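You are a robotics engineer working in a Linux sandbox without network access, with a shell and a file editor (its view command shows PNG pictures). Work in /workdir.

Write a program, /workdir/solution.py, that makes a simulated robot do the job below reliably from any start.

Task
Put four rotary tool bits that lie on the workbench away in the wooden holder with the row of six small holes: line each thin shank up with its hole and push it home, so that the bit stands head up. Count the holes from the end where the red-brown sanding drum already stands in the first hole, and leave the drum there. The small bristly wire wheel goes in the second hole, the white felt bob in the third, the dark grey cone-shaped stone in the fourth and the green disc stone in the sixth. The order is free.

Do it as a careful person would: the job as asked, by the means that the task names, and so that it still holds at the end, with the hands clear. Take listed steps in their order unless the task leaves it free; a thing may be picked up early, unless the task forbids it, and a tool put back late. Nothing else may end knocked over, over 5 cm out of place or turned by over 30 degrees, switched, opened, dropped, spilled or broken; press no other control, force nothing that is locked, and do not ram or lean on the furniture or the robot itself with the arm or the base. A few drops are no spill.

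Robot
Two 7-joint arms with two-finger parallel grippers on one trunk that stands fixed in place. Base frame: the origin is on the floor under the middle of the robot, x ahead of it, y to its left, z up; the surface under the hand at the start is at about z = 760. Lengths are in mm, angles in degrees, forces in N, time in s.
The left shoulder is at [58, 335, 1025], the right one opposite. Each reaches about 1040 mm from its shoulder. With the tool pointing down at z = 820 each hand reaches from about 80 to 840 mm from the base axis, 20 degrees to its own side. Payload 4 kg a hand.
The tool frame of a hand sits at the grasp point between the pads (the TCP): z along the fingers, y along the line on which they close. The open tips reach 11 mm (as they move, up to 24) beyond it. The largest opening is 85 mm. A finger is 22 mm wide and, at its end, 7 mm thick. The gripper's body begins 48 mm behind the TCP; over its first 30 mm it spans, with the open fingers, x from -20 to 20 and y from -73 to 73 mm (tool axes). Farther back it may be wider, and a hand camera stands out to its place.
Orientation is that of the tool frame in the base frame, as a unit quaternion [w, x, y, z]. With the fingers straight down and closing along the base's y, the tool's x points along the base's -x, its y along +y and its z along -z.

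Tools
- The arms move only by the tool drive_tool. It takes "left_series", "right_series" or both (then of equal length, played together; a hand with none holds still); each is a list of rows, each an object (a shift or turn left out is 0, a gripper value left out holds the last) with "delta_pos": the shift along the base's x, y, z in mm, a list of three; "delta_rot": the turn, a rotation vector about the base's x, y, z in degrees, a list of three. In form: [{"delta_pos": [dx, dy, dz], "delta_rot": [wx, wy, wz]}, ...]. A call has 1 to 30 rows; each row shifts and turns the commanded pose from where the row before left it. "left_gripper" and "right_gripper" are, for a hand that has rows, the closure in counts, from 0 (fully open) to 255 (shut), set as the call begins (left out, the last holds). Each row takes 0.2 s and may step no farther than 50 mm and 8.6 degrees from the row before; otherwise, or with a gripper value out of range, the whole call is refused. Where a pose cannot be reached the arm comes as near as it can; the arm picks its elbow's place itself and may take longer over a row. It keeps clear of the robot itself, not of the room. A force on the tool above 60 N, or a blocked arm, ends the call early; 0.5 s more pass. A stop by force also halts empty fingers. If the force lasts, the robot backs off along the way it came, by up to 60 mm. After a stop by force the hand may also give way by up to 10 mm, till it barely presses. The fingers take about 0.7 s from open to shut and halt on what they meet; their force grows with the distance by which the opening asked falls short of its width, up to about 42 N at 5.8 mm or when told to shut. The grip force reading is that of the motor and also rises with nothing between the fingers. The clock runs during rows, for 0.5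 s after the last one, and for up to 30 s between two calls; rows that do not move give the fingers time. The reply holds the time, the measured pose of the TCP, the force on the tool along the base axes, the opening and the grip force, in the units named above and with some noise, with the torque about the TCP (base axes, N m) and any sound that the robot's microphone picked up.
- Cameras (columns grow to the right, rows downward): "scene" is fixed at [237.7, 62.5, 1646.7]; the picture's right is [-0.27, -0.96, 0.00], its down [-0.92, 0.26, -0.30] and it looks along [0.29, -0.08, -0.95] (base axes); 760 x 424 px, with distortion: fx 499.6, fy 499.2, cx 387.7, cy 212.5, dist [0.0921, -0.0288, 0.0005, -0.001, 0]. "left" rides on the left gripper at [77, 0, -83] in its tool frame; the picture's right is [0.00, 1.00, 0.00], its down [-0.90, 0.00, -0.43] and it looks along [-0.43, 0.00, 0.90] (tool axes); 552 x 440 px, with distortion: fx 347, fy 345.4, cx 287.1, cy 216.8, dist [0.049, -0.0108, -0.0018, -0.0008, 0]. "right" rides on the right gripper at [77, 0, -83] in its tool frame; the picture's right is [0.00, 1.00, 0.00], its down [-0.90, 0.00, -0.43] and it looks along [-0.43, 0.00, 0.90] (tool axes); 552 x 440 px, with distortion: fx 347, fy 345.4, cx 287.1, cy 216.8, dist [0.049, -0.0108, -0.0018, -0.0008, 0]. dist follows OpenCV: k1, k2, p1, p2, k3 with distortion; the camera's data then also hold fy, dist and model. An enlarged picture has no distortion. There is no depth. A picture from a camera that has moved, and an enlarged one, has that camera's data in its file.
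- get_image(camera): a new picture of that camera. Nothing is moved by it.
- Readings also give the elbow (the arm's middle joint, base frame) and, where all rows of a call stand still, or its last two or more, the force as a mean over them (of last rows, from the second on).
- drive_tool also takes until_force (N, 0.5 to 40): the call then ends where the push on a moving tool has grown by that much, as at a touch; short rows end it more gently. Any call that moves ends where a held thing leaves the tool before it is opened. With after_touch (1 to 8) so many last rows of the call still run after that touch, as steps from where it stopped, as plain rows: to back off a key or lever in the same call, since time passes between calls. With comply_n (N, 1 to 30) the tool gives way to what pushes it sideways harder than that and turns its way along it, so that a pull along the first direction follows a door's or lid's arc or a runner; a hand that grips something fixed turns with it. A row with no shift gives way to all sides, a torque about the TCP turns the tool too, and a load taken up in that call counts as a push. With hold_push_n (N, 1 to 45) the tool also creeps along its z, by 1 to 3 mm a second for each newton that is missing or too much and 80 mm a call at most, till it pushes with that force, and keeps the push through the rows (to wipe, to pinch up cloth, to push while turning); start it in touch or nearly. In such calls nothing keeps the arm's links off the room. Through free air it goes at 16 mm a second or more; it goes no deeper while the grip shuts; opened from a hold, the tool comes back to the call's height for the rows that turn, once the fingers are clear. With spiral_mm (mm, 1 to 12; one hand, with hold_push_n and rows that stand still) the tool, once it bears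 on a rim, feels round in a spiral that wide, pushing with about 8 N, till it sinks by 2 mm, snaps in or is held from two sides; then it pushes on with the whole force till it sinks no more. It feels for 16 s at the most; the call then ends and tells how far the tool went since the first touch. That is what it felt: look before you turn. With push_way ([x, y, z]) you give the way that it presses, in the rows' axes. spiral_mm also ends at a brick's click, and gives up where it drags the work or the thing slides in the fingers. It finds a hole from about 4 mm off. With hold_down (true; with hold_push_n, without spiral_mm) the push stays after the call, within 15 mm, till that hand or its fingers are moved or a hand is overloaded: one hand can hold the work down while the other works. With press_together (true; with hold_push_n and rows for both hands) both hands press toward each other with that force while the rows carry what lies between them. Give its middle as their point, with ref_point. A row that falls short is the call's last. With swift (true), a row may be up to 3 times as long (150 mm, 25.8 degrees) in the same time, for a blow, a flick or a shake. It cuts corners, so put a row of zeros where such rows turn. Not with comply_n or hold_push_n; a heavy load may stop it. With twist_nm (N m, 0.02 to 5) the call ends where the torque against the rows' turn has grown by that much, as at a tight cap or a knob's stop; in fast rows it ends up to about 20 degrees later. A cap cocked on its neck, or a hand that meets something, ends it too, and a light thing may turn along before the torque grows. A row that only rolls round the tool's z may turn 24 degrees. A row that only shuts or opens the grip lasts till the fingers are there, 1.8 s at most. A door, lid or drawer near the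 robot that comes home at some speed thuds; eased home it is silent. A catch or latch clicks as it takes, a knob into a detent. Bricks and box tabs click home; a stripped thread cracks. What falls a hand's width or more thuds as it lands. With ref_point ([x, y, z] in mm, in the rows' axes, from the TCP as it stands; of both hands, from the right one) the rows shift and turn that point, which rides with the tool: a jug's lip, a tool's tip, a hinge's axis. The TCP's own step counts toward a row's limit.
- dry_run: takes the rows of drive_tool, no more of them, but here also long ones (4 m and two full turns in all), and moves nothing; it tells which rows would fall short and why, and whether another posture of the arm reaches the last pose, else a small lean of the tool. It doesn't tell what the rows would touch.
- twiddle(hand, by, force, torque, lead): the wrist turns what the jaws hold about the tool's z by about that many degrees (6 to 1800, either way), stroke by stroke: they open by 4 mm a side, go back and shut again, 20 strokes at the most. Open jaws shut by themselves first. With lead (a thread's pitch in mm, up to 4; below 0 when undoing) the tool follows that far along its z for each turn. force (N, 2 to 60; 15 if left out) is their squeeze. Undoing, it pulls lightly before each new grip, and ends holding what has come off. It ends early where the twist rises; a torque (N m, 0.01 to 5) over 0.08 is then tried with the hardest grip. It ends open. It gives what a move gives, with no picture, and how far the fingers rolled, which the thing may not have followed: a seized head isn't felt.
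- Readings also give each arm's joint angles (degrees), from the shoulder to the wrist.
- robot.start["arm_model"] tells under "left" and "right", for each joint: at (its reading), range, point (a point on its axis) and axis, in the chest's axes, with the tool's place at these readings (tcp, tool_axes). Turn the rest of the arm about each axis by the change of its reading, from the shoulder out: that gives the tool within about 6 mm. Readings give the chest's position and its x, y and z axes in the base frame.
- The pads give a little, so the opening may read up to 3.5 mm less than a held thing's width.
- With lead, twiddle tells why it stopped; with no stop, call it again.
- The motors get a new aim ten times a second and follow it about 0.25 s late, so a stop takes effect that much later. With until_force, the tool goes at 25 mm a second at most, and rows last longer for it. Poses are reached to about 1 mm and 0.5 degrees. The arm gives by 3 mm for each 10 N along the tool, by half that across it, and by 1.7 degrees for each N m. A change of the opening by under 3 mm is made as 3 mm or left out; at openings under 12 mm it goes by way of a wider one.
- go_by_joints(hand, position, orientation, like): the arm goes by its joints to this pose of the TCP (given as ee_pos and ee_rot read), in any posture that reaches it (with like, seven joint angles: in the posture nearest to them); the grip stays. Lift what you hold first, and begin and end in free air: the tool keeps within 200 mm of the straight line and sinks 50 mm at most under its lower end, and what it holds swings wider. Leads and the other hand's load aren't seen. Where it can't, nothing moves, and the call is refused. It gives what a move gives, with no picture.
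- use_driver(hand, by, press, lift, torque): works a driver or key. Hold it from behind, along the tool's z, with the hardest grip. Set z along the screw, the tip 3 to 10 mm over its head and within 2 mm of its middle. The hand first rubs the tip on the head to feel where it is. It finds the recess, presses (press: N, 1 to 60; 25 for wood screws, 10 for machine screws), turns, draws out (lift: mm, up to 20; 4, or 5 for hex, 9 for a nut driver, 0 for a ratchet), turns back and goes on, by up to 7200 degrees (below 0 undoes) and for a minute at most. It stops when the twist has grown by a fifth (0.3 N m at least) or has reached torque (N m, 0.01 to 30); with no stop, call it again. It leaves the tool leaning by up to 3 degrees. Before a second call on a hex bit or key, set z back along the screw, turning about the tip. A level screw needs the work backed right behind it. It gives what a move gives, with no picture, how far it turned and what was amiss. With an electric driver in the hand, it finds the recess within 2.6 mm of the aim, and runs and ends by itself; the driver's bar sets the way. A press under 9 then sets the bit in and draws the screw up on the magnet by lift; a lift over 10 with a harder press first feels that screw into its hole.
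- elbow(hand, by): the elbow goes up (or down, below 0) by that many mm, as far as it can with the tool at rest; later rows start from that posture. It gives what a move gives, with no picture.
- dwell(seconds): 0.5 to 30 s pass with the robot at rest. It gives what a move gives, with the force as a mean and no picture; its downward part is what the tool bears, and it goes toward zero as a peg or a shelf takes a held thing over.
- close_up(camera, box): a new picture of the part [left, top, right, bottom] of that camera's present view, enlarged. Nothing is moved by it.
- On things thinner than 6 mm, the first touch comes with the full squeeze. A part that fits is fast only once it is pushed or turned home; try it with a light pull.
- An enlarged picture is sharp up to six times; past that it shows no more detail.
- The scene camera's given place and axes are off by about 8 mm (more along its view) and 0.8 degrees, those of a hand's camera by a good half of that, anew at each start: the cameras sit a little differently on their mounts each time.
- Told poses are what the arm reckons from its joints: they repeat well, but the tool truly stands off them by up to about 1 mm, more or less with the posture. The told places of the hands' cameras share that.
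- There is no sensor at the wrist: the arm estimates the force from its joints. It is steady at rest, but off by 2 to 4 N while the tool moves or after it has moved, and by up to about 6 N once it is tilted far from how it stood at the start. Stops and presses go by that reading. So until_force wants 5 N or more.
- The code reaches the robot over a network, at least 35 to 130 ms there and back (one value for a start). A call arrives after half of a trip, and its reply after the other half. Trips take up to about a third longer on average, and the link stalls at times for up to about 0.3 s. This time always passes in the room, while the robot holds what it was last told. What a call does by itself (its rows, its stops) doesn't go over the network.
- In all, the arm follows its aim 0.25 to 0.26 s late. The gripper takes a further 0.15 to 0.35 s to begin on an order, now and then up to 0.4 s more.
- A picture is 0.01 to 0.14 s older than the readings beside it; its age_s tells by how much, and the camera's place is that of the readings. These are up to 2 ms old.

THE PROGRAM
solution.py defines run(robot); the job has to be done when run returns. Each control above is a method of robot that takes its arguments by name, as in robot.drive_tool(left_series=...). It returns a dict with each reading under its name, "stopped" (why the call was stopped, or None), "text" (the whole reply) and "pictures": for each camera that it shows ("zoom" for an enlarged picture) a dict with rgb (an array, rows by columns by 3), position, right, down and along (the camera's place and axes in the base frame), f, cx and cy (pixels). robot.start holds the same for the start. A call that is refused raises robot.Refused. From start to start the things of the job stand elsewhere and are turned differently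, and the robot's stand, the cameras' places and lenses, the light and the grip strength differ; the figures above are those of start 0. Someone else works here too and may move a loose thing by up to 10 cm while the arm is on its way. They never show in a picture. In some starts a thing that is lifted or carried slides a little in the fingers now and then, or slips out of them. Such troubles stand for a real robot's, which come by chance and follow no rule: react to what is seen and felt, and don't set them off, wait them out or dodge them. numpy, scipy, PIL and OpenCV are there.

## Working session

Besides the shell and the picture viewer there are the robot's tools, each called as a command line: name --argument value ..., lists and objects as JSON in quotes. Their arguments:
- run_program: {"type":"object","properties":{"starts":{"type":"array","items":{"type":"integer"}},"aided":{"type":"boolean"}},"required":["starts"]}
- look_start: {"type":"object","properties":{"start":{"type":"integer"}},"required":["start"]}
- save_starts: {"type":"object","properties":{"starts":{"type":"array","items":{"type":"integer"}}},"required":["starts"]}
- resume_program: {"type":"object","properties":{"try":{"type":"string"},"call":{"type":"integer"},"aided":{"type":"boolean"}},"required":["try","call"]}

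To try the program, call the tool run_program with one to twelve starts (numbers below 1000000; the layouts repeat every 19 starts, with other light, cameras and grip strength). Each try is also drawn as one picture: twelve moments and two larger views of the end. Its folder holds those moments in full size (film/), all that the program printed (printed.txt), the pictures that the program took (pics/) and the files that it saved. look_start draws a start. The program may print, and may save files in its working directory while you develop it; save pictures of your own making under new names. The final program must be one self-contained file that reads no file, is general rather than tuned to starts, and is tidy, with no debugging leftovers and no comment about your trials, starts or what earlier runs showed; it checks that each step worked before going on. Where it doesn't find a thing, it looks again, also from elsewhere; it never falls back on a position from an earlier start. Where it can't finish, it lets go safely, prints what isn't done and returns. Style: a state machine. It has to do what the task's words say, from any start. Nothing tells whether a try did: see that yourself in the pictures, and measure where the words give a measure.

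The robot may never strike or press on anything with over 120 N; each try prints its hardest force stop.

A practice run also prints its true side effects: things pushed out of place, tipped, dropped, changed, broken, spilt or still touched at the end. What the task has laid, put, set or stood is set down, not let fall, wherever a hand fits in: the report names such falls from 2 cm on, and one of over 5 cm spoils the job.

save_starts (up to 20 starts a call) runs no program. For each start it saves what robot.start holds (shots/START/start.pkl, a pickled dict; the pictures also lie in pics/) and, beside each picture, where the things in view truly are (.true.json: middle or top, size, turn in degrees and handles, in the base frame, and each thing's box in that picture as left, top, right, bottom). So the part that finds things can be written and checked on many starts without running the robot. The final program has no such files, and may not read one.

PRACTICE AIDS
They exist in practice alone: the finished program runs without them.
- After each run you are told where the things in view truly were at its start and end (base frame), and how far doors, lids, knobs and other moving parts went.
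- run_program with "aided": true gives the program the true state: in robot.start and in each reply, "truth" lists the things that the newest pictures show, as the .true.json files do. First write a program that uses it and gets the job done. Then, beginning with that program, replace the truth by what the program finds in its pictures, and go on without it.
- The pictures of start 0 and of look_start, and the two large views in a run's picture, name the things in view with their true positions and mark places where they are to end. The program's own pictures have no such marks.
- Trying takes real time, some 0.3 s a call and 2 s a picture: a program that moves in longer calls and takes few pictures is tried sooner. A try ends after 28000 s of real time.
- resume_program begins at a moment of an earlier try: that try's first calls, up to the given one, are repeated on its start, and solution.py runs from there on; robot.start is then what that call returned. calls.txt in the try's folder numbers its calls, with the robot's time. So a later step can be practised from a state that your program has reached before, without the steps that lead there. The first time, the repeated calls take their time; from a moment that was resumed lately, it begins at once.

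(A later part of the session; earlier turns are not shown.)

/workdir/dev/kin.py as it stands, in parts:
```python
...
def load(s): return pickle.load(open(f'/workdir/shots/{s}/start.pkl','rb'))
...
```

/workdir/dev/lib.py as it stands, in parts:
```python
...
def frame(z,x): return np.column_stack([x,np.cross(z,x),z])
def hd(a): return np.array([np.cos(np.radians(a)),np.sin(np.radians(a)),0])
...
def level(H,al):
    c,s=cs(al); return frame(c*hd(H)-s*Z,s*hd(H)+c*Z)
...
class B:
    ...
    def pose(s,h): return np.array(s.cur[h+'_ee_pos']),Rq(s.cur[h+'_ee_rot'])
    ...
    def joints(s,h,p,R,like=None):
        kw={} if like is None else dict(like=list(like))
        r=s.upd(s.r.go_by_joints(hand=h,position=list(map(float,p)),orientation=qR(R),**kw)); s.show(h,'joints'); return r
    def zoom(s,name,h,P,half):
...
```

View /workdir/my/a.png

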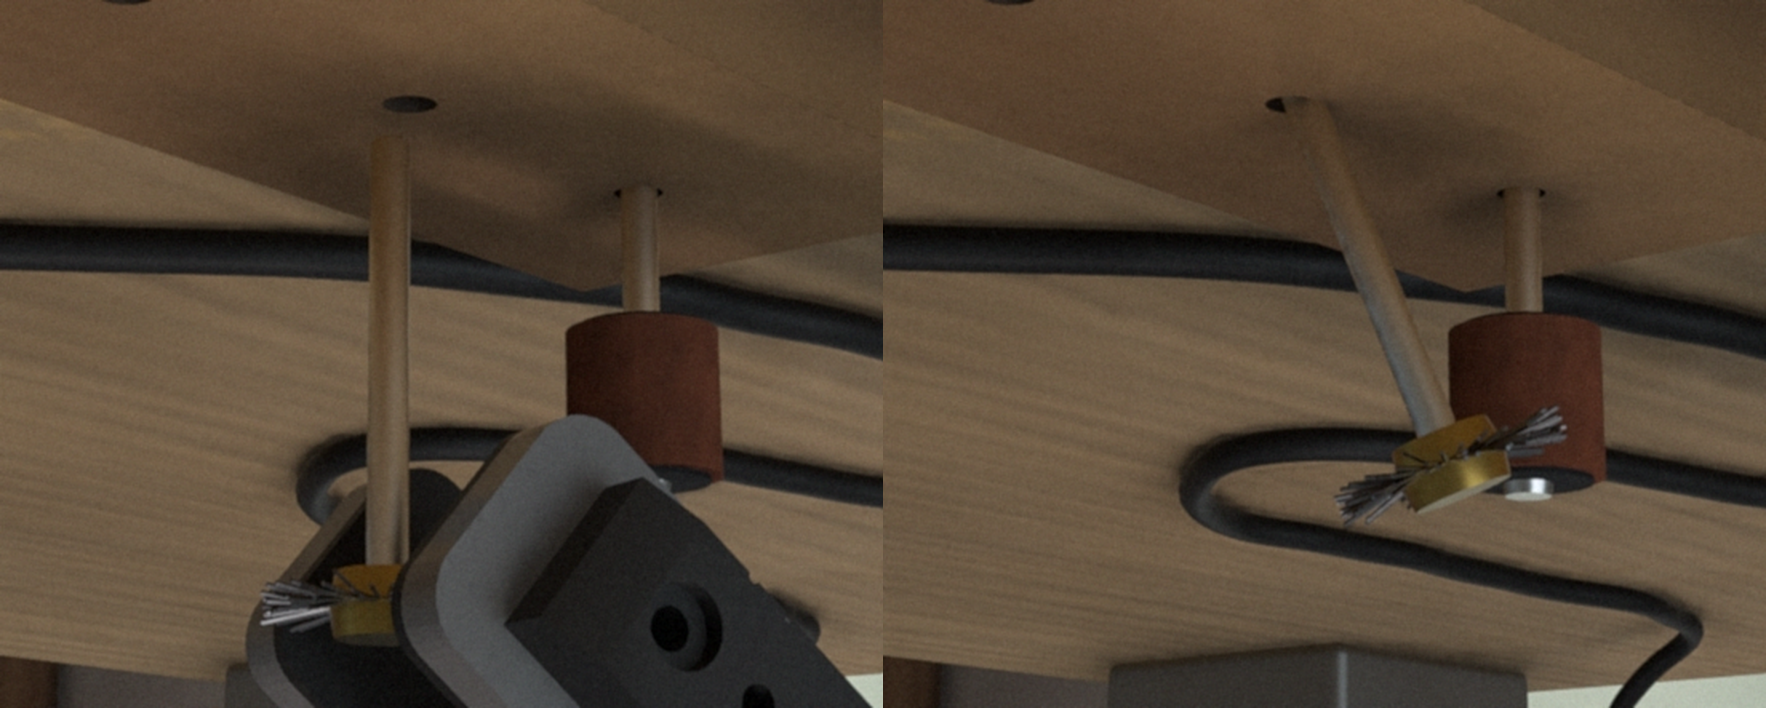

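```bash
cd /workdir; cat > solution.py <<'E'
import sys; sys.path.insert(0,'/workdir/dev')
from lib import *
def He(R):
    H=np.degrees(np.arctan2(R[0,1],-R[1,1])); H=(H+135)%360-135
    return H,np.degrees(np.arctan2(-R[2,2],R[2,0]))
def run(robot):
    b=B(robot)
    first=[0]
    def trav(h,p,H,e,seq=False):
        p0,R0=b.pose(h);H0,e0=He(R0);p=np.array(p,float)
        if seq:
            if e<e0: trav(h,(p+p0)/2,H,min(e0,90)); return trav(h,p,H,e)
            else: trav(h,(p+p0)/2,H0,min(e,90)); return trav(h,p,H,e)
        n=int(max(np.linalg.norm(p-p0)/45,np.hypot(H-H0,e-e0)/8))+1
        rows=[];Rp=R0
        for k in range(1,n+1):
            R=level(H0+(H-H0)*k/n,e0+(e-e0)*k/n)
            rows.append(dict(delta_pos=list((p-p0)/n),delta_rot=list(Rot.from_matrix(R@Rp.T).as_rotvec(degrees=True))));Rp=R
        d=robot.dry_run(**{h+'_series':rows[:30]})
        if first[0]<1 or 'short' in d['text'] and first[0]<4: print({k:v for k,v in d.items()}); first[0]+=1
        t=b.cur['time']
        for i in range(0,n,30): b.rows(h,rows[i:i+30])
        p1,R1=b.pose(h)
        print(h[0],p,H,e,'err %.1f %.1f'%(np.linalg.norm(p1-p),np.degrees(Rot.from_matrix(R1@R.T).magnitude())),np.round(b.cur[h+'_joint angles']),np.round(b.cur[h+'_elbow']),n,'%.1f'%(b.cur['time']-t),b.cur['stopped'] or '')
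    for hx,hy in [(640,100),(540,50),(640,0),(540,100)]:
        print('holder',hx,hy)
        trav('left',[430,400,1000],180,90)
        for (x,y,H,e,dy) in [(hx-120,hy,-90,115,16),(hx-70,hy-100,0,106,-16),(hx-25,hy-220,0,102,-80)]:
            trav('right',[x,y,860],H,e,True)
            trav('right',[hx,hy+dy-20,870],80,25,True)
            for OH in (-25,-60):
                trav('left',np.array([hx,hy+dy,880])-hd(OH)*85,OH+180,145)
            trav('left',[430,400,1000],180,90)
E
```

```text
(no output)
```

run_program --starts '[1]' --aided true

```text
start 1: the program ran to its end; ended at 260 s after 177 calls; force stops 0; side effects: none; picture: runs/008_start1/film.png
truly, at the start (base frame, mm): wire brush wheel middle [513.0, 194.0, 779.0], turned -141.0 degrees; bit holder second hole top [590.0, 48.0, 765.0], turned -90.0 degrees; felt polishing bob middle [470.0, 20.0, 766.0], turned 0.0 degrees; bit holder third hole top [590.0, 16.0, 765.0], turned -90.0 degrees; cone grinding stone middle [505.0, -100.0, 765.0], turned -90.0 degrees; bit holder fourth hole top [590.0, -16.0, 765.0], turned -90.0 degrees; disc grinding stone middle [548.0, -220.0, 766.0], turned -90.0 degrees; bit holder sixth hole top [590.0, -80.0, 765.0], turned -90.0 degrees; sanding drum middle [590.0, 80.0, 786.0], turned -90.0 degrees; wood scrap middle [655.0, -320.0, 769.0], turned -70.0 degrees; bit holder middle [590.0, 0.0, 771.0], turned -90.0 degrees; depth guide thumb screw middle [789.0, -202.0, 819.0], turned to 0.0 degrees (shut 0.0, open 180.0); engraving burr middle [479.0, -500.0, 762.0], turned -90.0 degrees; shaft lock button middle [782.0, -174.0, 806.0], slid to -0.0 (shut 0.0, open 3.0); rotary tool cord middle [726.0, 347.0, 767.0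]; rotary tool power switch middle [762.0, -94.0, 815.0], slid to 0.0 (shut 0.0, open 13.0)
truly, at the end (base frame, mm): wire brush wheel middle [513.0, 194.0, 779.0], turned -141.0 degrees; bit holder second hole top [590.0, 48.0, 765.0], turned -90.0 degrees; felt polishing bob middle [470.0, 20.0, 766.0], turned 0.0 degrees; bit holder third hole top [590.0, 16.0, 765.0], turned -90.0 degrees; cone grinding stone middle [505.0, -100.0, 765.0], turned -90.0 degrees; bit holder fourth hole top [590.0, -16.0, 765.0], turned -90.0 degrees; disc grinding stone middle [548.0, -220.0, 766.0], turned -90.0 degrees; bit holder sixth hole top [590.0, -80.0, 765.0], turned -90.0 degrees; bit holder middle [590.0, 0.0, 771.0], turned -90.0 degrees; sanding drum middle [590.0, 80.0, 786.0], turned -90.0 degrees; rotary tool speed dial middle [754.0, -61.0, 816.0], turned to 120.0 degrees (shut 0.0, open 180.0); rotary tool power switch middle [762.0, -94.0, 815.0], slid to 0.0 (shut 0.0, open 13.0); rotary tool middle [763.0, -97.0, 786.0], turned -166.0 degrees; shaft lock button middle [782.0, -174.0, 806.0], slid to -0.0 (shut 0.0, open 3.0); depth guide thumb screw middle [789.0, -202.0, 819.0], turned to 0.0 degrees (shut 0.0, open 180.0); depth guide middle [789.0, -200.0, 789.0], turned -166.0 degrees
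truly, parts that move: depth guide thumb screw turns from 0 (shut) to 180 (open) degrees: 0 at the start, 0 to 0 on the way, 0 at the end; shaft lock button slides from 0 (shut) to 3 (open) mm: -0 at the start, -0 to -0 on the way, -0 at the end; rotary tool power switch slides from 0 (shut) to 13 (open) mm: 0 at the start, 0 to 0 on the way, 0 at the end; rotary tool speed dial turns from 0 (shut) to 180 (open) degrees: 120 at the start, 120 to 120 on the way, 120 at the end; depth guide bell slides from 0 (shut) to 12 (open) mm: -0 at the start, -0 to -0 on the way, -0 at the end
.0, -97.0, 786.0], 'size': [51.0, 51.0, 202.0], 'yaw': -166.0, 'tilt': 88, 'foot_top_z': [758.0, 815.0]}, {'name': 'rotary tool cord', 'centre': [726.0, 347.0, 767.0], 'corners': [[935.0, 500.0, 819.0], [685.0, 563.0, 763.0], [653.0, 162.0, 763.0], [739.0, -2.0, 783.0]], 'top_z': 820.0}, {'name': 'shaft lock button', 'centre': [782.0, -174.0, 806.0], 'moves': 'slides', 'axis': [0.01, -0.03, -1.0], 'now': -0.0, 'shut_open': [0.0, 3.0]}, {'name': 'depth guide thumb screw', 'centre': [789.0, -202.0, 819.0], 'handles': [[789.0, -202.0, 819.0]], 'moves': 'turns', 'axis': [-0.01, 0.03, 1.0], 'pivot': [789.0, -203.0, 818.0], 'now': 0.0, 'shut_open': [0.0, 180.0]}], 'pictures': {}}
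l [462.96 151.92 880.  ] 155 145 err 65.2 14.2 [-32.  25. -60. 145. 137.  30.  49.] [ 203.  430. 1408.] 8 3.8 
l [497.5  189.61 880.  ] 120 145 err 0.9 0.2 [-57.  61. -67. 129. 146.   2. 112.] [ 251.  643. 1231.] 6 2.3 
l [ 430.  400. 1000.] 180 90 err 0.5 0.4 [  6.  12.  21. 102. 175. -66.  16.] [ 151.  326. 1436.] 11 3.3 
r [505.45  47.9  865.3 ] 79.79760452533074 90 err 0.8 0.2 [41. 46.  2. 70. -2. 63. 41.] [ 293. -135. 1316.] 9 2.5 
r [470.   0. 860.] 0 106 err 1.3 0.3 [ 42.  49.  17.  70. -21.  78. -22.] [ 301. -120. 1299.] 11 2.9 
r [504.5   32.05 864.55] 80 90 err 1.1 0.2 [40. 45.  2. 74. -1. 62. 42.] [ 290. -144. 1324.] 11 2.8 
r [540.  64. 870.] 80 25 err 0.9 0.3 [-22.  77. -67. 105. -19.   1. 102.] [ 434. -494. 1128.] 9 2.5 
l [462.96 119.92 880.  ] 155 145 err 64.7 12.9 [-17.  24. -50. 145. 141.  33.  40.] [ 217.  386. 1411.] 8 3.7 
l [497.5  157.61 880.  ] 120 145 err 0.7 0.3 [-53.  66. -72. 130. 137.  11. 119.] [ 281.  641. 1203.] 6 2.3 
l [ 430.  400. 1000.] 180 90 err 2.1 0.4 [  6.  12.  21. 102. 175. -67.  16.] [ 151.  326. 1436.] 11 3.4 
r [527.75 -27.95 864.7 ] 79.62388855551376 90 err 1.1 0.3 [34. 43.  2. 78. -2. 60. 48.] [ 301. -177. 1334.] 9 2.6 
r [ 515. -120.  860.] 0 102 err 1.3 0.5 [ 33.  45.  20.  78. -19.  72.  -8.] [ 313. -173. 1322.] 11 2.8 
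r [527.05 -60.   864.5 ] 80 90 err 1.2 0.4 [31. 41.  2. 82. -1. 57. 51.] [ 298. -191. 1343.] 11 2.9 
r [540.   0. 870.] 80 25 err 1.1 0.2 [-30.  74. -64. 108. -34.   9. 119.] [ 403. -541. 1147.] 9 2.6 
l [462.96  55.92 880.  ] 155 145 err 1.2 0.1 [ 36.  35. -10. 145. 157.  57.   7.] [ 257.  193. 1370.] 9 3.0 
l [497.5   93.61 880.  ] 120 145 err 0.9 0.3 [-38.  58. -64. 131. 176.  18.  70.] [ 333.  558. 1250.] 5 2.3 
l [ 430.  400. 1000.] 180 90 err 0.5 0.4 [  5.  12.  20. 102. 175. -66.  16.] [ 151.  328. 1436.] 11 3.0
```

```bash
cd /workdir; cat runs/008_start1/printed.txt | grep -v '430. *400' | sed 's/\. / /g; s/  */ /g' | cut -c1-600 | head -60
```

```text
holder 640 100
{'stopped': None, 'text': 'every row is in reach', 'every row is in reach': '', 'truth': [{'name': 'wire brush wheel', 'centre': [513.0, 194.0, 779.0], 'size': [19.0, 19.0, 39.0], 'yaw': -141.0, 'tilt': 0, 'foot_top_z': [760.0, 799.0]}, {'name': 'bit holder second hole', 'top': [590.0, 48.0, 765.0], 'size': [5.0, 5.0], 'yaw': -90.0}, {'name': 'felt polishing bob', 'centre': [470.0, 20.0, 766.0], 'size': [13.0, 13.0, 40.0], 'yaw': 0.0, 'tilt': 90, 'foot_top_z': [760.0, 773.0]}, {'name': 'bit holder third hole', 'top': [590.0, 16.0, 765.0], 'size': [5.0, 5.0], 'yaw': -90.0}, {'name': 'cone grind
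r [504.65 -68.75 931.2 ] 179.88552307038674 90 err 1.0 0.3 [ 3 43 -51 81 34 72 123.] [ 345 -321 1334.] 5 1.7 
r [520 100 860.] -90 115 err 2.0 0.4 [ 33 45 0 81 -31 45 -102.] [ 312 -173 1323.] 34 8.2 
r [580.7 98.7 864.8] 80 90 err 1.3 0.5 [ 35 61 -14 40 12 80 36.] [ 364 -122 1227.] 22 5.1 
r [640 96 870.] 80 25 err 1.2 0.4 [-14 78 -65 83 -3 16 84.] [ 456 -440 1115.] 9 2.6 
l [562.96 151.92 880 ] 155 145 err 1.1 0.4 [-26 54 -60 136 155 54 56.] [ 361 485 1274.] 8 4.7 
l [597.5 189.61 880 ] 120 145 err 0.8 0.5 [-47 60 -60 110 160 -10 95.] [ 301 602 1237.] 5 1.7 
r [604.6 48.2 864.75] 79.64627575804013 90 err 2.9 0.2 [ 30 59 -14 44 12 78 40.] [ 375 -156 1242.] 9 2.4 
r [570 0 860.] 0 106 err 2.3 0.1 [ 28 62 -3 39 -5 92 -29.] [ 391 -159 1220.] 11 2.9 
r [604.35 32.6 864.3 ] 80 90 err 0.7 0.3 [ 29 58 -14 48 13 76 41.] [ 374 -165 1251.] 11 3.1 
r [640 64 870.] 80 25 err 0.9 0.4 [-18 78 -65 84 -5 19 87.] [ 447 -466 1120.] 9 2.4 
l [562.96 119.92 880 ] 155 145 err 1.1 0.2 [ -8 43 -40 135 163 49 35.] [ 342 378 1333.] 8 3.3 
l [597.5 157.61 880 ] 120 145 err 1.6 0.4 [-45 62 -62 112 176 -5 77.] [ 317 596 1225.] 5 1.8 
r [627.6 -28.2 864.75] 80.21211166971386 90 err 0.9 0.5 [ 22 56 -16 53 13 73 45.] [ 383 -207 1265.] 9 2.6 
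r [ 615 -120 860.] 0 102 err 1.0 0.1 [ 19 57 -0 50 -4 85 -18.] [ 397 -222 1253.] 11 2.8 
r [627.3 -59.6 864.75] 80 90 err 1.6 0.3 [ 19 54 -16 57 14 71 47.] [ 381 -226 1276.] 11 2.9 
r [640 0 870.] 80 25 err 0.8 0.1 [-26 77 -64 86 -8 23 93.] [ 425 -514 1123.] 9 2.5 
l [562.96 55.92 880 ] 155 145 err 0.4 0.3 [ 17 39 -19 130 161 45 19.] [ 311 258 1355.] 9 3.0 
l [597.5 93.61 880 ] 120 145 err 1.1 0.1 [-35 60 -60 112 176 2 71.] [ 354 544 1237.] 5 1.9 
holder 540 50
r [529.55 24.95 864.75] 80.2987674777196 90 err 0.9 0.5 [ 31 47 -12 69 10 64 37.] [ 327 -174 1310.] 9 2.6 
r [420 50 860.] -90 115 err 2.6 0.2 [ 43 34 12 106 -50 37 -84.] [ 235 -174 1374.] 22 5.0 
r [479.65 48.7 863.95] 80 90 err 1.9 0.5 [ 35 45 -13 76 10 61 31.] [ 305 -167 1326.] 22 5.1 
r [540 46 870.] 80 25 err 0.7 0.7 [-25 76 -68 106 4 3 80.] [ 426 -509 1131.] 9 2.4 
{'stopped': None, 'text': 'left hand would fall short: row 7, 8 (row 7: joint 4 at its end (1 is at the shoulder); short by 27.0 mm and 5.0 degrees; no clear posture reaches the last pose from here; it does with the tool turned by [-1.0, 12.0, -9.0] degrees about the base axes)', 'left hand would fall short': 'row 7, 8 (row 7: joint 4 at its end (1 is at the shoulder); short by 27.0 mm and 5.0 degrees; no clear posture reaches the last pose from here; it does with the tool turned by [-1.0, 12.0, -9.0] degrees about the base axes)', 'truth': [{'name': 'wire brush wheel', 'centre': [513.0, 194.0
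l [462.96 101.92 880 ] 155 145 err 67.7 12.5 [ 10 18 -19 145 157 27 19.] [ 183 313 1427.] 8 3.8 
l [497.5 139.61 880 ] 120 145 err 1.7 0.3 [-48 60 -66 131 175 10 77.] [ 297 602 1241.] 6 2.1 
r [505.55 -2.25 865.2 ] 79.72238279520158 90 err 0.5 0.3 [ 30 43 -12 78 9 59 37.] [ 312 -194 1333.] 9 2.4 
r [470 -50 860.] 0 106 err 1.2 0.3 [ 32 46 5 76 -11 73 -24.] [ 317 -175 1319.] 11 2.9 
r [505.2 -17.5 864.75] 80 90 err 0.3 0.2 [ 28 42 -13 80 10 59 37.] [ 312 -204 1338.] 11 3.0 
r [540 14 870.] 80 25 err 1.4 0.4 [-29 77 -68 107 -2 6 87.] [ 411 -537 1128.] 9 3.2 
l [462.96 69.92 880 ] 155 145 err 1.5 0.4 [ -6 78 -86 145 136 101 66.] [ 467 380 1120.] 8 5.5 
{'stopped': None, 'text': 'left hand would fall short: row 1 (row 1: joint 4 at its end (1 is at the shoulder); short by 9.0 mm and 7.0 degrees; another posture of the arm reaches the last pose)', 'left hand would fall short': 'row 1 (row 1: joint 4 at its end (1 is at the shoulder); short by 9.0 mm and 7.0 degrees; another posture of the arm reaches the last pose)', 'truth': [{'name': 'wire brush wheel', 'centre': [513.0, 194.0, 779.0], 'size': [19.0, 19.0, 39.0], 'yaw': -141.0, 'tilt': 0, 'foot_top_z': [760.0, 799.0]}, {'name': 'bit holder second hole', 'top': [590.0, 48.0, 765.0], 'size': [
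l [497.5 107.61 880 ] 120 145 err 49.7 35.1 [ -6 78 -86 145 136 101 66.] [ 467 382 1120.] 5 0.8 
r [527.05 -77.6 864.95] 80.17894638723433 90 err 1.7 0.4 [ 20 41 -13 84 10 57 44.] [ 317 -240 1345.] 9 3.2 
r [ 515 -170 860.] 0 102 err 0.5 0.3 [ 21 42 6 81 -8 69 -12.] [ 327 -235 1336.] 11 2.8 
r [ 527.65 -109.8 865 ] 80 90 err 0.9 0.1 [ 17 39 -12 87 9 55 48.] [ 313 -257 1353.] 11 2.8 
r [540 -50 870.] 80 25 err 0.3 0.5 [-38 75 -66 108 -11 14 100.] [ 376 -584 1137.] 9 2.5 
l [462.96 5.92 880 ] 155 145 err 1.3 0.3 [ 7 64 -72 137 133 88 52.] [ 434 296 1216.] 10 2.6 
l [497.5 43.61 880 ] 120 145 err 1.0 0.3 [-33 71 -77 130 142 31 105.] [ 384 556 1169.] 5 1.8 
holder 640 0
r [530 -24.95 864.6 ] 80.2987674777196 90 err 1.6 0.3 [29 43 -7 77 5 60 44.] [ 315 -195 1331.] 9 2.5 
r [520 0 860.] -90 115 err 1.9 0.4 [ 35 40 18 94 -49 50 -77.] [ 287 -180 1346.] 22 5.0 
r [579.4 -2.45 864.45] 80 90 err 1.5 0.2 [30 50 -5 62 4 68 46.] [ 344 -174 1293.] 22 5.2 
r [640 -4 870.] 80 25 err 1.4 0.3 [-24 74 -59 87 -23 24 105.] [ 424 -502 1147.] 9 2.4 
l [562.96 51.92 880 ] 155 145 err 0.9 0.4 [ -7 55 -59 129 143 60 56.] [ 399 382 1269.] 9 3.2 
l [597.5 89.61 880 ] 120 145 err 0.9 0.1 [-34 61 -61 112 158 3 89.] [ 357 545 1232.] 5 1.7 
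r [605 -51.4 864.65] 79.62388855551376 90 err 0.6 0.4 [24 50 -5 62 4 68 50.] [ 357 -201 1293.] 9 2.6 
r [ 570 -100 860.] 0 106 err 0.8 0.3 [ 26 55 12 56 -14 85 -15.] [ 372 -184 1267.] 11 2.8 
r [604.8 -67.75 865.2 ] 80 90 err 0.7 0.4 [23 49 -6 65 5 66 52.] [ 355 -212 1300.] 11 2.9 
r [640 -36 870.] 80 25 err 0.6 0.5 [-27 72 -56 87 -26 29 108.] [ 413 -516 1160.] 9 2.4 
l [562.96 19.92 880 ] 155 145 err 0.6 0.3 [ 31 38 -8 127 161 40 12.] [ 282 203 1359.] 10 2.9 
l [597.5 57.61 880 ] 120 145 err 0.4 0.3 [-29 60 -59 112 176 6 68.] [ 371 512 1241.] 5 2.0 
r [ 627.5 -127.95 864.8 ] 80.16660374977505 90 err 1.1 0.2 [16 49 -6 65 5 66 58.] [ 365 -245 1302.] 9 2.5 
r [ 615 -220 860.] 0 102 err 0.9 0.1 [ 16 53 13 59 -12 81 -4.] [ 387 -245 1276.] 11 3.1 
r [ 627.15 -160.15 864.75] 80 90 err 1.4 0.2 [14 48 -6 68 5 65 60.] [ 363 -262 1309.] 11 2.8 
r [ 640 -100 870.] 80 25 err 0.6 0.3 [-32 71 -53 87 -29 36 114.] [ 389 -549 1169.] 9 2.4 
l [562.96 -44.08 880 ] 155 145 err 0.7 0.4 [ 48 39 5 119 154 33 8.] [ 241 134 1350.] 11 2.9 
l [597.5 -6.39 880 ] 120 145 err 1.0 0.5 [-18 59 -56 109 176 10 61.] [ 396 450 1249.] 5 2.8 
```

save_starts --starts '[19,20,21,22,23,24,25,26,27,28,29,30,31,32,33,34,35,36,37,38]'

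```text
shots/19: start.pkl, pics/000_scene.true.json, pics/000_right.true.json, pics/000_left.true.json
shots/20: start.pkl, pics/000_scene.true.json, pics/000_right.true.json, pics/000_left.true.json
shots/21: start.pkl, pics/000_scene.true.json, pics/000_right.true.json, pics/000_left.true.json
shots/22: start.pkl, pics/000_scene.true.json, pics/000_right.true.json, pics/000_left.true.json
shots/23: start.pkl, pics/000_scene.true.json, pics/000_right.true.json, pics/000_left.true.json
shots/24: start.pkl, pics/000_scene.true.json, pics/000_right.true.json, pics/000_left.true.json
shots/25: start.pkl, pics/000_scene.true.json, pics/000_right.true.json, pics/000_left.true.json
shots/26: start.pkl, pics/000_scene.true.json, pics/000_right.true.json, pics/000_left.true.json
shots/27: start.pkl, pics/000_scene.true.json, pics/000_right.true.json, pics/000_left.true.json
shots/28: start.pkl, pics/000_scene.true.json, pics/000_right.true.json, pics/000_left.true.json
shots/29: start.pkl, pics/000_scene.true.json, pics/000_right.true.json, pics/000_left.true.json
shots/30: start.pkl, pics/000_scene.true.json, pics/000_right.true.json, pics/000_left.true.json
shots/31: start.pkl, pics/000_scene.true.json, pics/000_right.true.json, pics/000_left.true.json
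shots/32: start.pkl, pics/000_scene.true.json, pics/000_right.true.json, pics/000_left.true.json
shots/33: start.pkl, pics/000_scene.true.json, pics/000_right.true.json, pics/000_left.true.json
shots/34: start.pkl, pics/000_scene.true.json, pics/000_right.true.json, pics/000_left.true.json
shots/35: start.pkl, pics/000_scene.true.json, pics/000_right.true.json, pics/000_left.true.json
shots/36: start.pkl, pics/000_scene.true.json, pics/000_right.true.json, pics/000_left.true.json
shots/37: start.pkl, pics/000_scene.true.json, pics/000_right.true.json, pics/000_left.true.json
shots/38: start.pkl, pics/000_scene.true.json, pics/000_right.true.json, pics/000_left.true.json
```

```bash
cd /workdir; cat > /tmp/t.py <<'E'
import json
def T(s):
    T={}
    for c in ['scene','left','right']:
        for t in json.load(open(f'shots/{s}/pics/000_{c}.true.json'))['things']: T.setdefault(t['name'],t)
    return T
for s in range(19,39):
    a,b=T(s),T(s%19)
    print(s,[ (n[:4],a[n]['centre'],a[n]['yaw']) for n in ('wire brush wheel','felt polishing bob','cone grinding stone','disc grinding stone','bit holder') if n in a and (a[n]['centre']!=b[n]['centre'] or a[n]['yaw']!=b[n]['yaw'])],end=' ')
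E
python3 /tmp/t.py
```

```text
19 [] 20 [] 21 [] 22 [] 23 [] 24 [] 25 [] 26 [] 27 [] 28 [] 29 [] 30 [] 31 [] 32 [] 33 [('wire', [411.0, 267.0, 779.0], 85.0)] 34 [] 35 [] 36 [] 37 [] 38 [] 
```

```bash
cd /workdir; mkdir -p src; cat > src/1_base.py <<'E'
"""Put four rotary tool bits away in their wooden holder.

The hand cameras find the holder and are calibrated on its holes.  Each bit is then taken by
its head, turned upright and held over its hole, where the other hand looks at shank and hole
from two sides.  The bit is lined up, pushed home, let go and looked at again.

Lengths are in mm, angles in degrees, forces in N; places are in the base frame.
"""
from dataclasses import dataclass

import cv2
import numpy as np
from scipy import ndimage, optimize
from scipy.spatial.transform import Rotation

UP = np.array([0.0, 0.0, 1.0])
BENCH_Z = 760.0

HOLDER_SIZE = np.array([210.0, 50.0, 22.0])
HOLE_COUNT = 6
HOLE_PITCH = 32.0
HOLE_DEPTH = 17.0
SHANK_RADIUS = 1.6


# ---------------------------------------------------------------------------- geometry

def unit(vector):
    return vector / np.linalg.norm(vector, axis=-1, keepdims=True)


def bearing(degrees):
    """The level unit vector at this angle from the base's x."""
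    angle = np.radians(degrees)
    return np.stack([np.cos(angle), np.sin(angle), np.zeros_like(angle)], axis=-1)


def azimuth(vector):
    return float(np.degrees(np.arctan2(vector[1], vector[0])))


def angle_between(first, second):
    return float(np.degrees(np.arccos(np.clip(unit(first) @ unit(second), -1.0, 1.0))))


def turn(rotation_vector):
    return Rotation.from_rotvec(rotation_vector, degrees=True).as_matrix()


def turn_between(start, end):
    """The rotation vector that takes one set of axes to another."""
    return Rotation.from_matrix(end @ start.T).as_rotvec(degrees=True)


def attitude(heading, pitch):
    """Tool axes with level jaws: at pitch 0 the fingers point along the heading with the camera
    on top, at 90 they point down, and beyond that back against the heading."""
    cos, sin = np.cos(np.radians(pitch)), np.sin(np.radians(pitch))
    z = cos * bearing(heading) - sin * UP
    x = sin * bearing(heading) + cos * UP
    return np.column_stack([x, np.cross(z, x), z])


def heading_and_pitch(axes):
    """The inverse of attitude(), with the heading in the span that the last joint can roll."""
    heading = np.degrees(np.arctan2(axes[0, 1], -axes[1, 1]))
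    pitch = np.degrees(np.arctan2(-axes[2, 2], axes[2, 0]))
    return (heading + 140.0) % 360.0 - 140.0, pitch


@dataclass
class Pose:
    position: np.ndarray
    axes: np.ndarray

    def to_base(self, points):
        return self.position + points @ self.axes.T

    def to_local(self, points):
        return (points - self.position) @ self.axes

    def shifted(self, shift):
        return Pose(self.position + shift, self.axes)

E
cat > src/2_view.py <<'E'

# ---------------------------------------------------------------------------- pictures

class View:
    """A picture without distortion, and the camera that took it."""

    def __init__(self, picture, mount_error):
        told = np.column_stack([picture["right"], picture["down"], picture["along"]])
        self.told = Pose(np.array(picture["position"], float), told)
        self.camera = corrected(self.told, mount_error)
        self.focal = float(picture["f"])
        self.middle = np.array([picture["cx"], picture["cy"]], float)
        self.rgb = np.asarray(picture["rgb"], np.float32)
        self.log = np.log(cv2.GaussianBlur(self.rgb, (0, 0), 0.8) + 8.0)

    def project(self, points):
        local = self.camera.to_local(points)
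        return self.middle + self.focal * local[..., :2] / np.maximum(local[..., 2:], 1.0)

    def ray(self, pixel):
        local = np.append((np.asarray(pixel) - self.middle) / self.focal, 1.0)
        return unit(self.camera.axes @ local)

    def on_level(self, pixel, height):
        ray = self.ray(pixel)
        return self.camera.position + ray * (height - self.camera.position[2]) / ray[2]

    def scale(self, point):
        """Pixels to the mm at this point."""
        return self.focal / self.camera.to_local(point)[2]

    def shows(self, points, border=3.0):
        pixels = self.project(points)
        size = np.array(self.rgb.shape[1::-1])
        return np.all((pixels >= border) & (pixels <= size - 1 - border), axis=-1)

    def sample(self, image, points):
        """An image of this view's size, read off where the points appear."""
        pixels = self.project(points).astype(np.float32)
        flat = pixels.reshape(-1, 2)
        padded = np.pad(flat, ((0, -len(flat) % 1024), (0, 0))).reshape(-1, 1024, 2)
        values = cv2.remap(image, padded, None, cv2.INTER_LINEAR, borderMode=cv2.BORDER_REPLICATE)
        values = values.reshape((-1,) + image.shape[2:])[:len(flat)]
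        return values.reshape(pixels.shape[:-1] + image.shape[2:])


def corrected(camera, mount_error):
    """The camera's pose with its mount's error (shift, then turn, in its own axes) applied."""
    return Pose(camera.to_base(mount_error[:3]), camera.axes @ turn(mount_error[3:]))


def level_grid(centre, reach, step):
    ticks = np.arange(-reach, reach + step / 2, step)
    x, y = np.meshgrid(ticks, ticks, indexing="ij")
    return centre + np.stack([x, y, np.zeros_like(x)], axis=-1)


def dark_spots(view, centre, reach):
    """The middles of hole-sized dark spots on the level of `centre`, within `reach` of it."""
    step = max(0.25, reach / 400.0)
    grid = level_grid(centre, reach + 6.0, step)
    red = view.sample(view.log[..., 0].copy(), grid)
    smooth = cv2.GaussianBlur(red, (0, 0), 0.8 / step)
    offsets = np.round(bearing(np.arange(0, 360, 30))[:, :2] * 5.0 / step).astype(int)
    around = np.min([np.roll(smooth, offset, (0, 1)) for offset in offsets], axis=0)
    contrast = around - smooth
    peaks = (contrast == ndimage.maximum_filter(contrast, int(8 / step))) & (contrast > 0.15)
    edge = int(6.0 / step)
    inner = np.zeros_like(peaks)
    inner[edge:-edge, edge:-edge] = True
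    spots = []
    for i, j in np.argwhere(peaks & inner & view.shows(grid, 4.0 * view.scale(centre))):
        window = np.s_[i - edge + 1:i + edge, j - edge + 1:j + edge]
        darkness = (around[i, j] - red[window]) / contrast[i, j]
        weight = np.clip((darkness - 0.25) / 0.3, 0.0, 1.0)
        weight *= np.linalg.norm(grid[window] - grid[i, j], axis=-1) < 4.2
        if 7.0 < weight.sum() * step ** 2 < 40.0:
            spots.append(np.tensordot(weight, grid[window], 2) / weight.sum())
    return np.array(spots).reshape(-1, 3)


# ---------------------------------------------------------------------------- the holder

@dataclass
class Holder:
    first_hole: np.ndarray
    direction: float

    @property
    def holes(self):
        steps = HOLE_PITCH * np.arange(HOLE_COUNT)[:, None]
        return self.first_hole + steps * bearing(self.direction)

    @property
    def middle(self):
        return self.holes.mean(axis=0)

    @property
    def bench_z(self):
        return self.first_hole[2] - HOLDER_SIZE[2]


def fit_holder(indices, spots):
    """The holder whose holes of these indices lie nearest to the spots."""
    steps = HOLE_PITCH * np.asarray(indices, float)
    direction = azimuth((steps - steps.mean()) @ (spots - spots.mean(axis=0)))
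    return Holder(spots.mean(axis=0) - steps.mean() * bearing(direction), direction)


def find_holder(view, centre, reach, heads):
    """The holder as a row of dark spots that ends in the standing heads; None if not seen.

    `heads` maps the index of each filled hole to the height of its head over the holder.
    """
    spots = dark_spots(view, centre, reach)
    empty = np.array([i for i in range(HOLE_COUNT) if i not in heads])
    best, best_score = None, 0.0
    for first in spots:
        for last in spots:
            span = HOLE_PITCH * (empty[-1] - empty[0])
            if abs(np.linalg.norm(last - first) / span - 1.0) > 0.06:
                continue
            expected = first + np.outer((empty - empty[0]) / (empty[-1] - empty[0]), last - first)
            distances = np.linalg.norm(expected[:, None] - spots, axis=-1)
            if distances.min(axis=1).max() > 2.0:
                continue
            holder = fit_holder(empty, spots[distances.argmin(axis=1)])
            marks = [head_contrast(view, holder, i, height) for i, height in heads.items()]
            if marks[0] > 0.25 and np.mean(marks) > max(best_score, 0.25):
                best, best_score = holder, np.mean(marks)
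    return best


def head_contrast(view, holder, index, height):
    """How much the place of a standing head differs in colour from the holder's wood."""
    head = holder.holes[index] + height * UP + 4.5 * bearing(np.arange(0, 360, 20))
    if not view.shows(head).all():
        return 0.0
    sideways = bearing(holder.direction + 90.0)
    wood = np.concatenate([holder.holes + 14.0 * sideways, holder.holes - 14.0 * sideways])
    difference = view.sample(view.log, head) - np.median(view.sample(view.log, wood), axis=0)
    return float(np.minimum(np.abs(difference).max(axis=-1), 1.0).mean())


def calibrate(sightings, holder):
    """Fit the holder and each camera's mount error to sightings of the holes.

    A sighting is (side, view, hole index, pixel).  Returns the holder, the errors by side and
    the largest miss in mm.
    """
    sides = sorted({sighting[0] for sighting in sightings})

    def unpack(values):
        errors = dict(zip(sides, values[4:].reshape(-1, 6)))
        return Holder(values[:3], values[3]), errors

    def misses(values):
        fitted, errors = unpack(values)
        holes, result = fitted.holes, []
        for side, view, index, pixel in sightings:
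            local = corrected(view.told, errors[side]).to_local(holes[index])
            result.append(local[:2] - (pixel - view.middle) / view.focal * local[2])
        return np.ravel(result)

    def residuals(values):
        prior = values[4:].reshape(-1, 6) / np.repeat([4.0, 0.4], 3)
        return np.concatenate([misses(values) / 0.4, prior.ravel()])

    start = np.concatenate([holder.first_hole, [holder.direction], np.zeros(6 * len(sides))])
    values = optimize.least_squares(residuals, start).x
    return *unpack(values), float(np.abs(misses(values)).max())

E
cat > dev/build.sh <<'E'
#!/bin/bash
cd /workdir; cat src/[0-9]*.py > dev/sol.py
E
chmod +x dev/build.sh; dev/build.sh
cat > dev/offl.py <<'E'
import sys,json,pickle,glob,os; sys.path.insert(0,'/workdir/dev')
import numpy as np, cv2
from PIL import Image
from sol import *
np.set_printoptions(precision=2,suppress=True,linewidth=200)
def startview(s,c):
    st=pickle.load(open(f'/workdir/shots/{s}/start.pkl','rb')); p=dict(st.get('pictures',st)[c])
    K=np.array([[p['f'],0,p['cx']],[0,p['fy'],p['cy']],[0,0,1]]);K2=K.copy();K2[1,1]=p['f']
    p['rgb']=cv2.undistort(p['rgb'],K,np.array(p['dist']),None,K2)
    return View(p,np.zeros(6))
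def truth(s):
    T={}
    for c in ['scene','left','right']:
        for t in json.load(open(f'/workdir/shots/{s%19}/pics/000_{c}.true.json'))['things']: T.setdefault(t['name'],t)
    return T
def loadpic(path):
    p=json.load(open(path[:-4]+'.json')); p['rgb']=np.array(Image.open(path).convert('RGB')); return p
E
cat > /tmp/t.py <<'E'
import sys; sys.path.insert(0,'dev')
from offl import *
import time
for s in range(39):
    T=truth(s); h1=np.array(T['sanding drum']['centre']);h1[2]=782
    out=[]
    for c in ['left','right']:
        v=startview(s,c); t=time.time()
        h=find_holder(v,np.array([560,0,782.]),330,{0:25.})
        vis=v.shows(Holder(h1,-90).holes).all()
        out.append((c[0],int(vis),None if h is None else (np.round(h.first_hole-h1)[:2].tolist(),round(h.direction),round(head_contrast(v,h,0,25),2))))
    print(s,*out,round(time.time()-t,2))
E
python3 /tmp/t.py
```

```text
0 ('l', 1, ([8.0, -3.0], -90, 0.59)) ('r', 0, None) 0.11
1 ('l', 1, None) ('r', 0, None) 0.1
2 ('l', 1, None) ('r', 0, None) 0.1
3 ('l', 1, ([-4.0, -2.0], -90, 0.65)) ('r', 1, None) 0.1
4 ('l', 1, ([-5.0, 3.0], -90, 0.77)) ('r', 0, None) 0.1
5 ('l', 0, None) ('r', 0, None) 0.1
6 ('l', 0, None) ('r', 0, None) 0.1
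7 ('l', 1, ([2.0, -4.0], -90, 0.6)) ('r', 0, None) 0.1
8 ('l', 1, ([4.0, -7.0], -90, 0.59)) ('r', 1, ([5.0, 6.0], -90, 0.66)) 0.1
9 ('l', 1, ([-5.0, -6.0], -90, 0.74)) ('r', 0, None) 0.09
10 ('l', 1, ([-2.0, -6.0], -90, 0.73)) ('r', 1, ([1.0, 3.0], -90, 0.63)) 0.1
11 ('l', 1, ([-5.0, 2.0], -90, 0.67)) ('r', 0, None) 0.1
12 ('l', 1, None) ('r', 1, ([-3.0, -2.0], -90, 0.56)) 0.1
13 ('l', 1, ([4.0, -0.0], -90, 0.48)) ('r', 0, None) 0.09
14 ('l', 1, None) ('r', 0, None) 0.09
15 ('l', 1, None) ('r', 1, None) 0.09
16 ('l', 1, ([0.0, 3.0], -90, 0.71)) ('r', 0, None) 0.08
17 ('l', 1, ([-1.0, 4.0], -90, 0.73)) ('r', 0, None) 0.09
18 ('l', 0, None) ('r', 1, ([-1.0, 4.0], -90, 0.61)) 0.13
19 ('l', 1, ([8.0, -6.0], -90, 0.5)) ('r', 0, None) 0.09
20 ('l', 1, ([-6.0, -6.0], -90, 0.59)) ('r', 0, None) 0.09
21 ('l', 1, None) ('r', 0, None) 0.09
22 ('l', 0, None) ('r', 1, None) 0.09
23 ('l', 1, ([-2.0, -4.0], -90, 0.64)) ('r', 0, None) 0.09
24 ('l', 1, ([-7.0, -1.0], -91, 0.58)) ('r', 0, None) 0.1
25 ('l', 1, ([-5.0, 1.0], -91, 0.69)) ('r', 0, None) 0.1
26 ('l', 1, ([7.0, -6.0], -89, 0.61)) ('r', 0, None) 0.1
27 ('l', 1, ([1.0, 5.0], -90, 0.47)) ('r', 1, ([-6.0, 5.0], -90, 0.79)) 0.1
28 ('l', 0, None) ('r', 0, None) 0.1
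29 ('l', 0, None) ('r', 1, ([5.0, 3.0], -90, 0.62)) 0.1
30 ('l', 1, ([-0.0, -0.0], -90, 0.71)) ('r', 0, None) 0.09
31 ('l', 1, None) ('r', 0, None) 0.09
32 ('l', 1, None) ('r', 0, None) 0.09
33 ('l', 1, ([5.0, -7.0], -90, 0.51)) ('r', 0, None) 0.08
34 ('l', 1, ([3.0, -6.0], -90, 0.52)) ('r', 1, None) 0.09
35 ('l', 1, ([4.0, -1.0], -90, 0.78)) ('r', 0, None) 0.09
36 ('l', 1, ([2.0, -6.0], -90, 0.76)) ('r', 0, None) 0.08
37 ('l', 0, None) ('r', 0, None) 0.08
38 ('l', 1, ([-0.0, 3.0], -90, 0.47)) ('r', 0, None) 0.09
```

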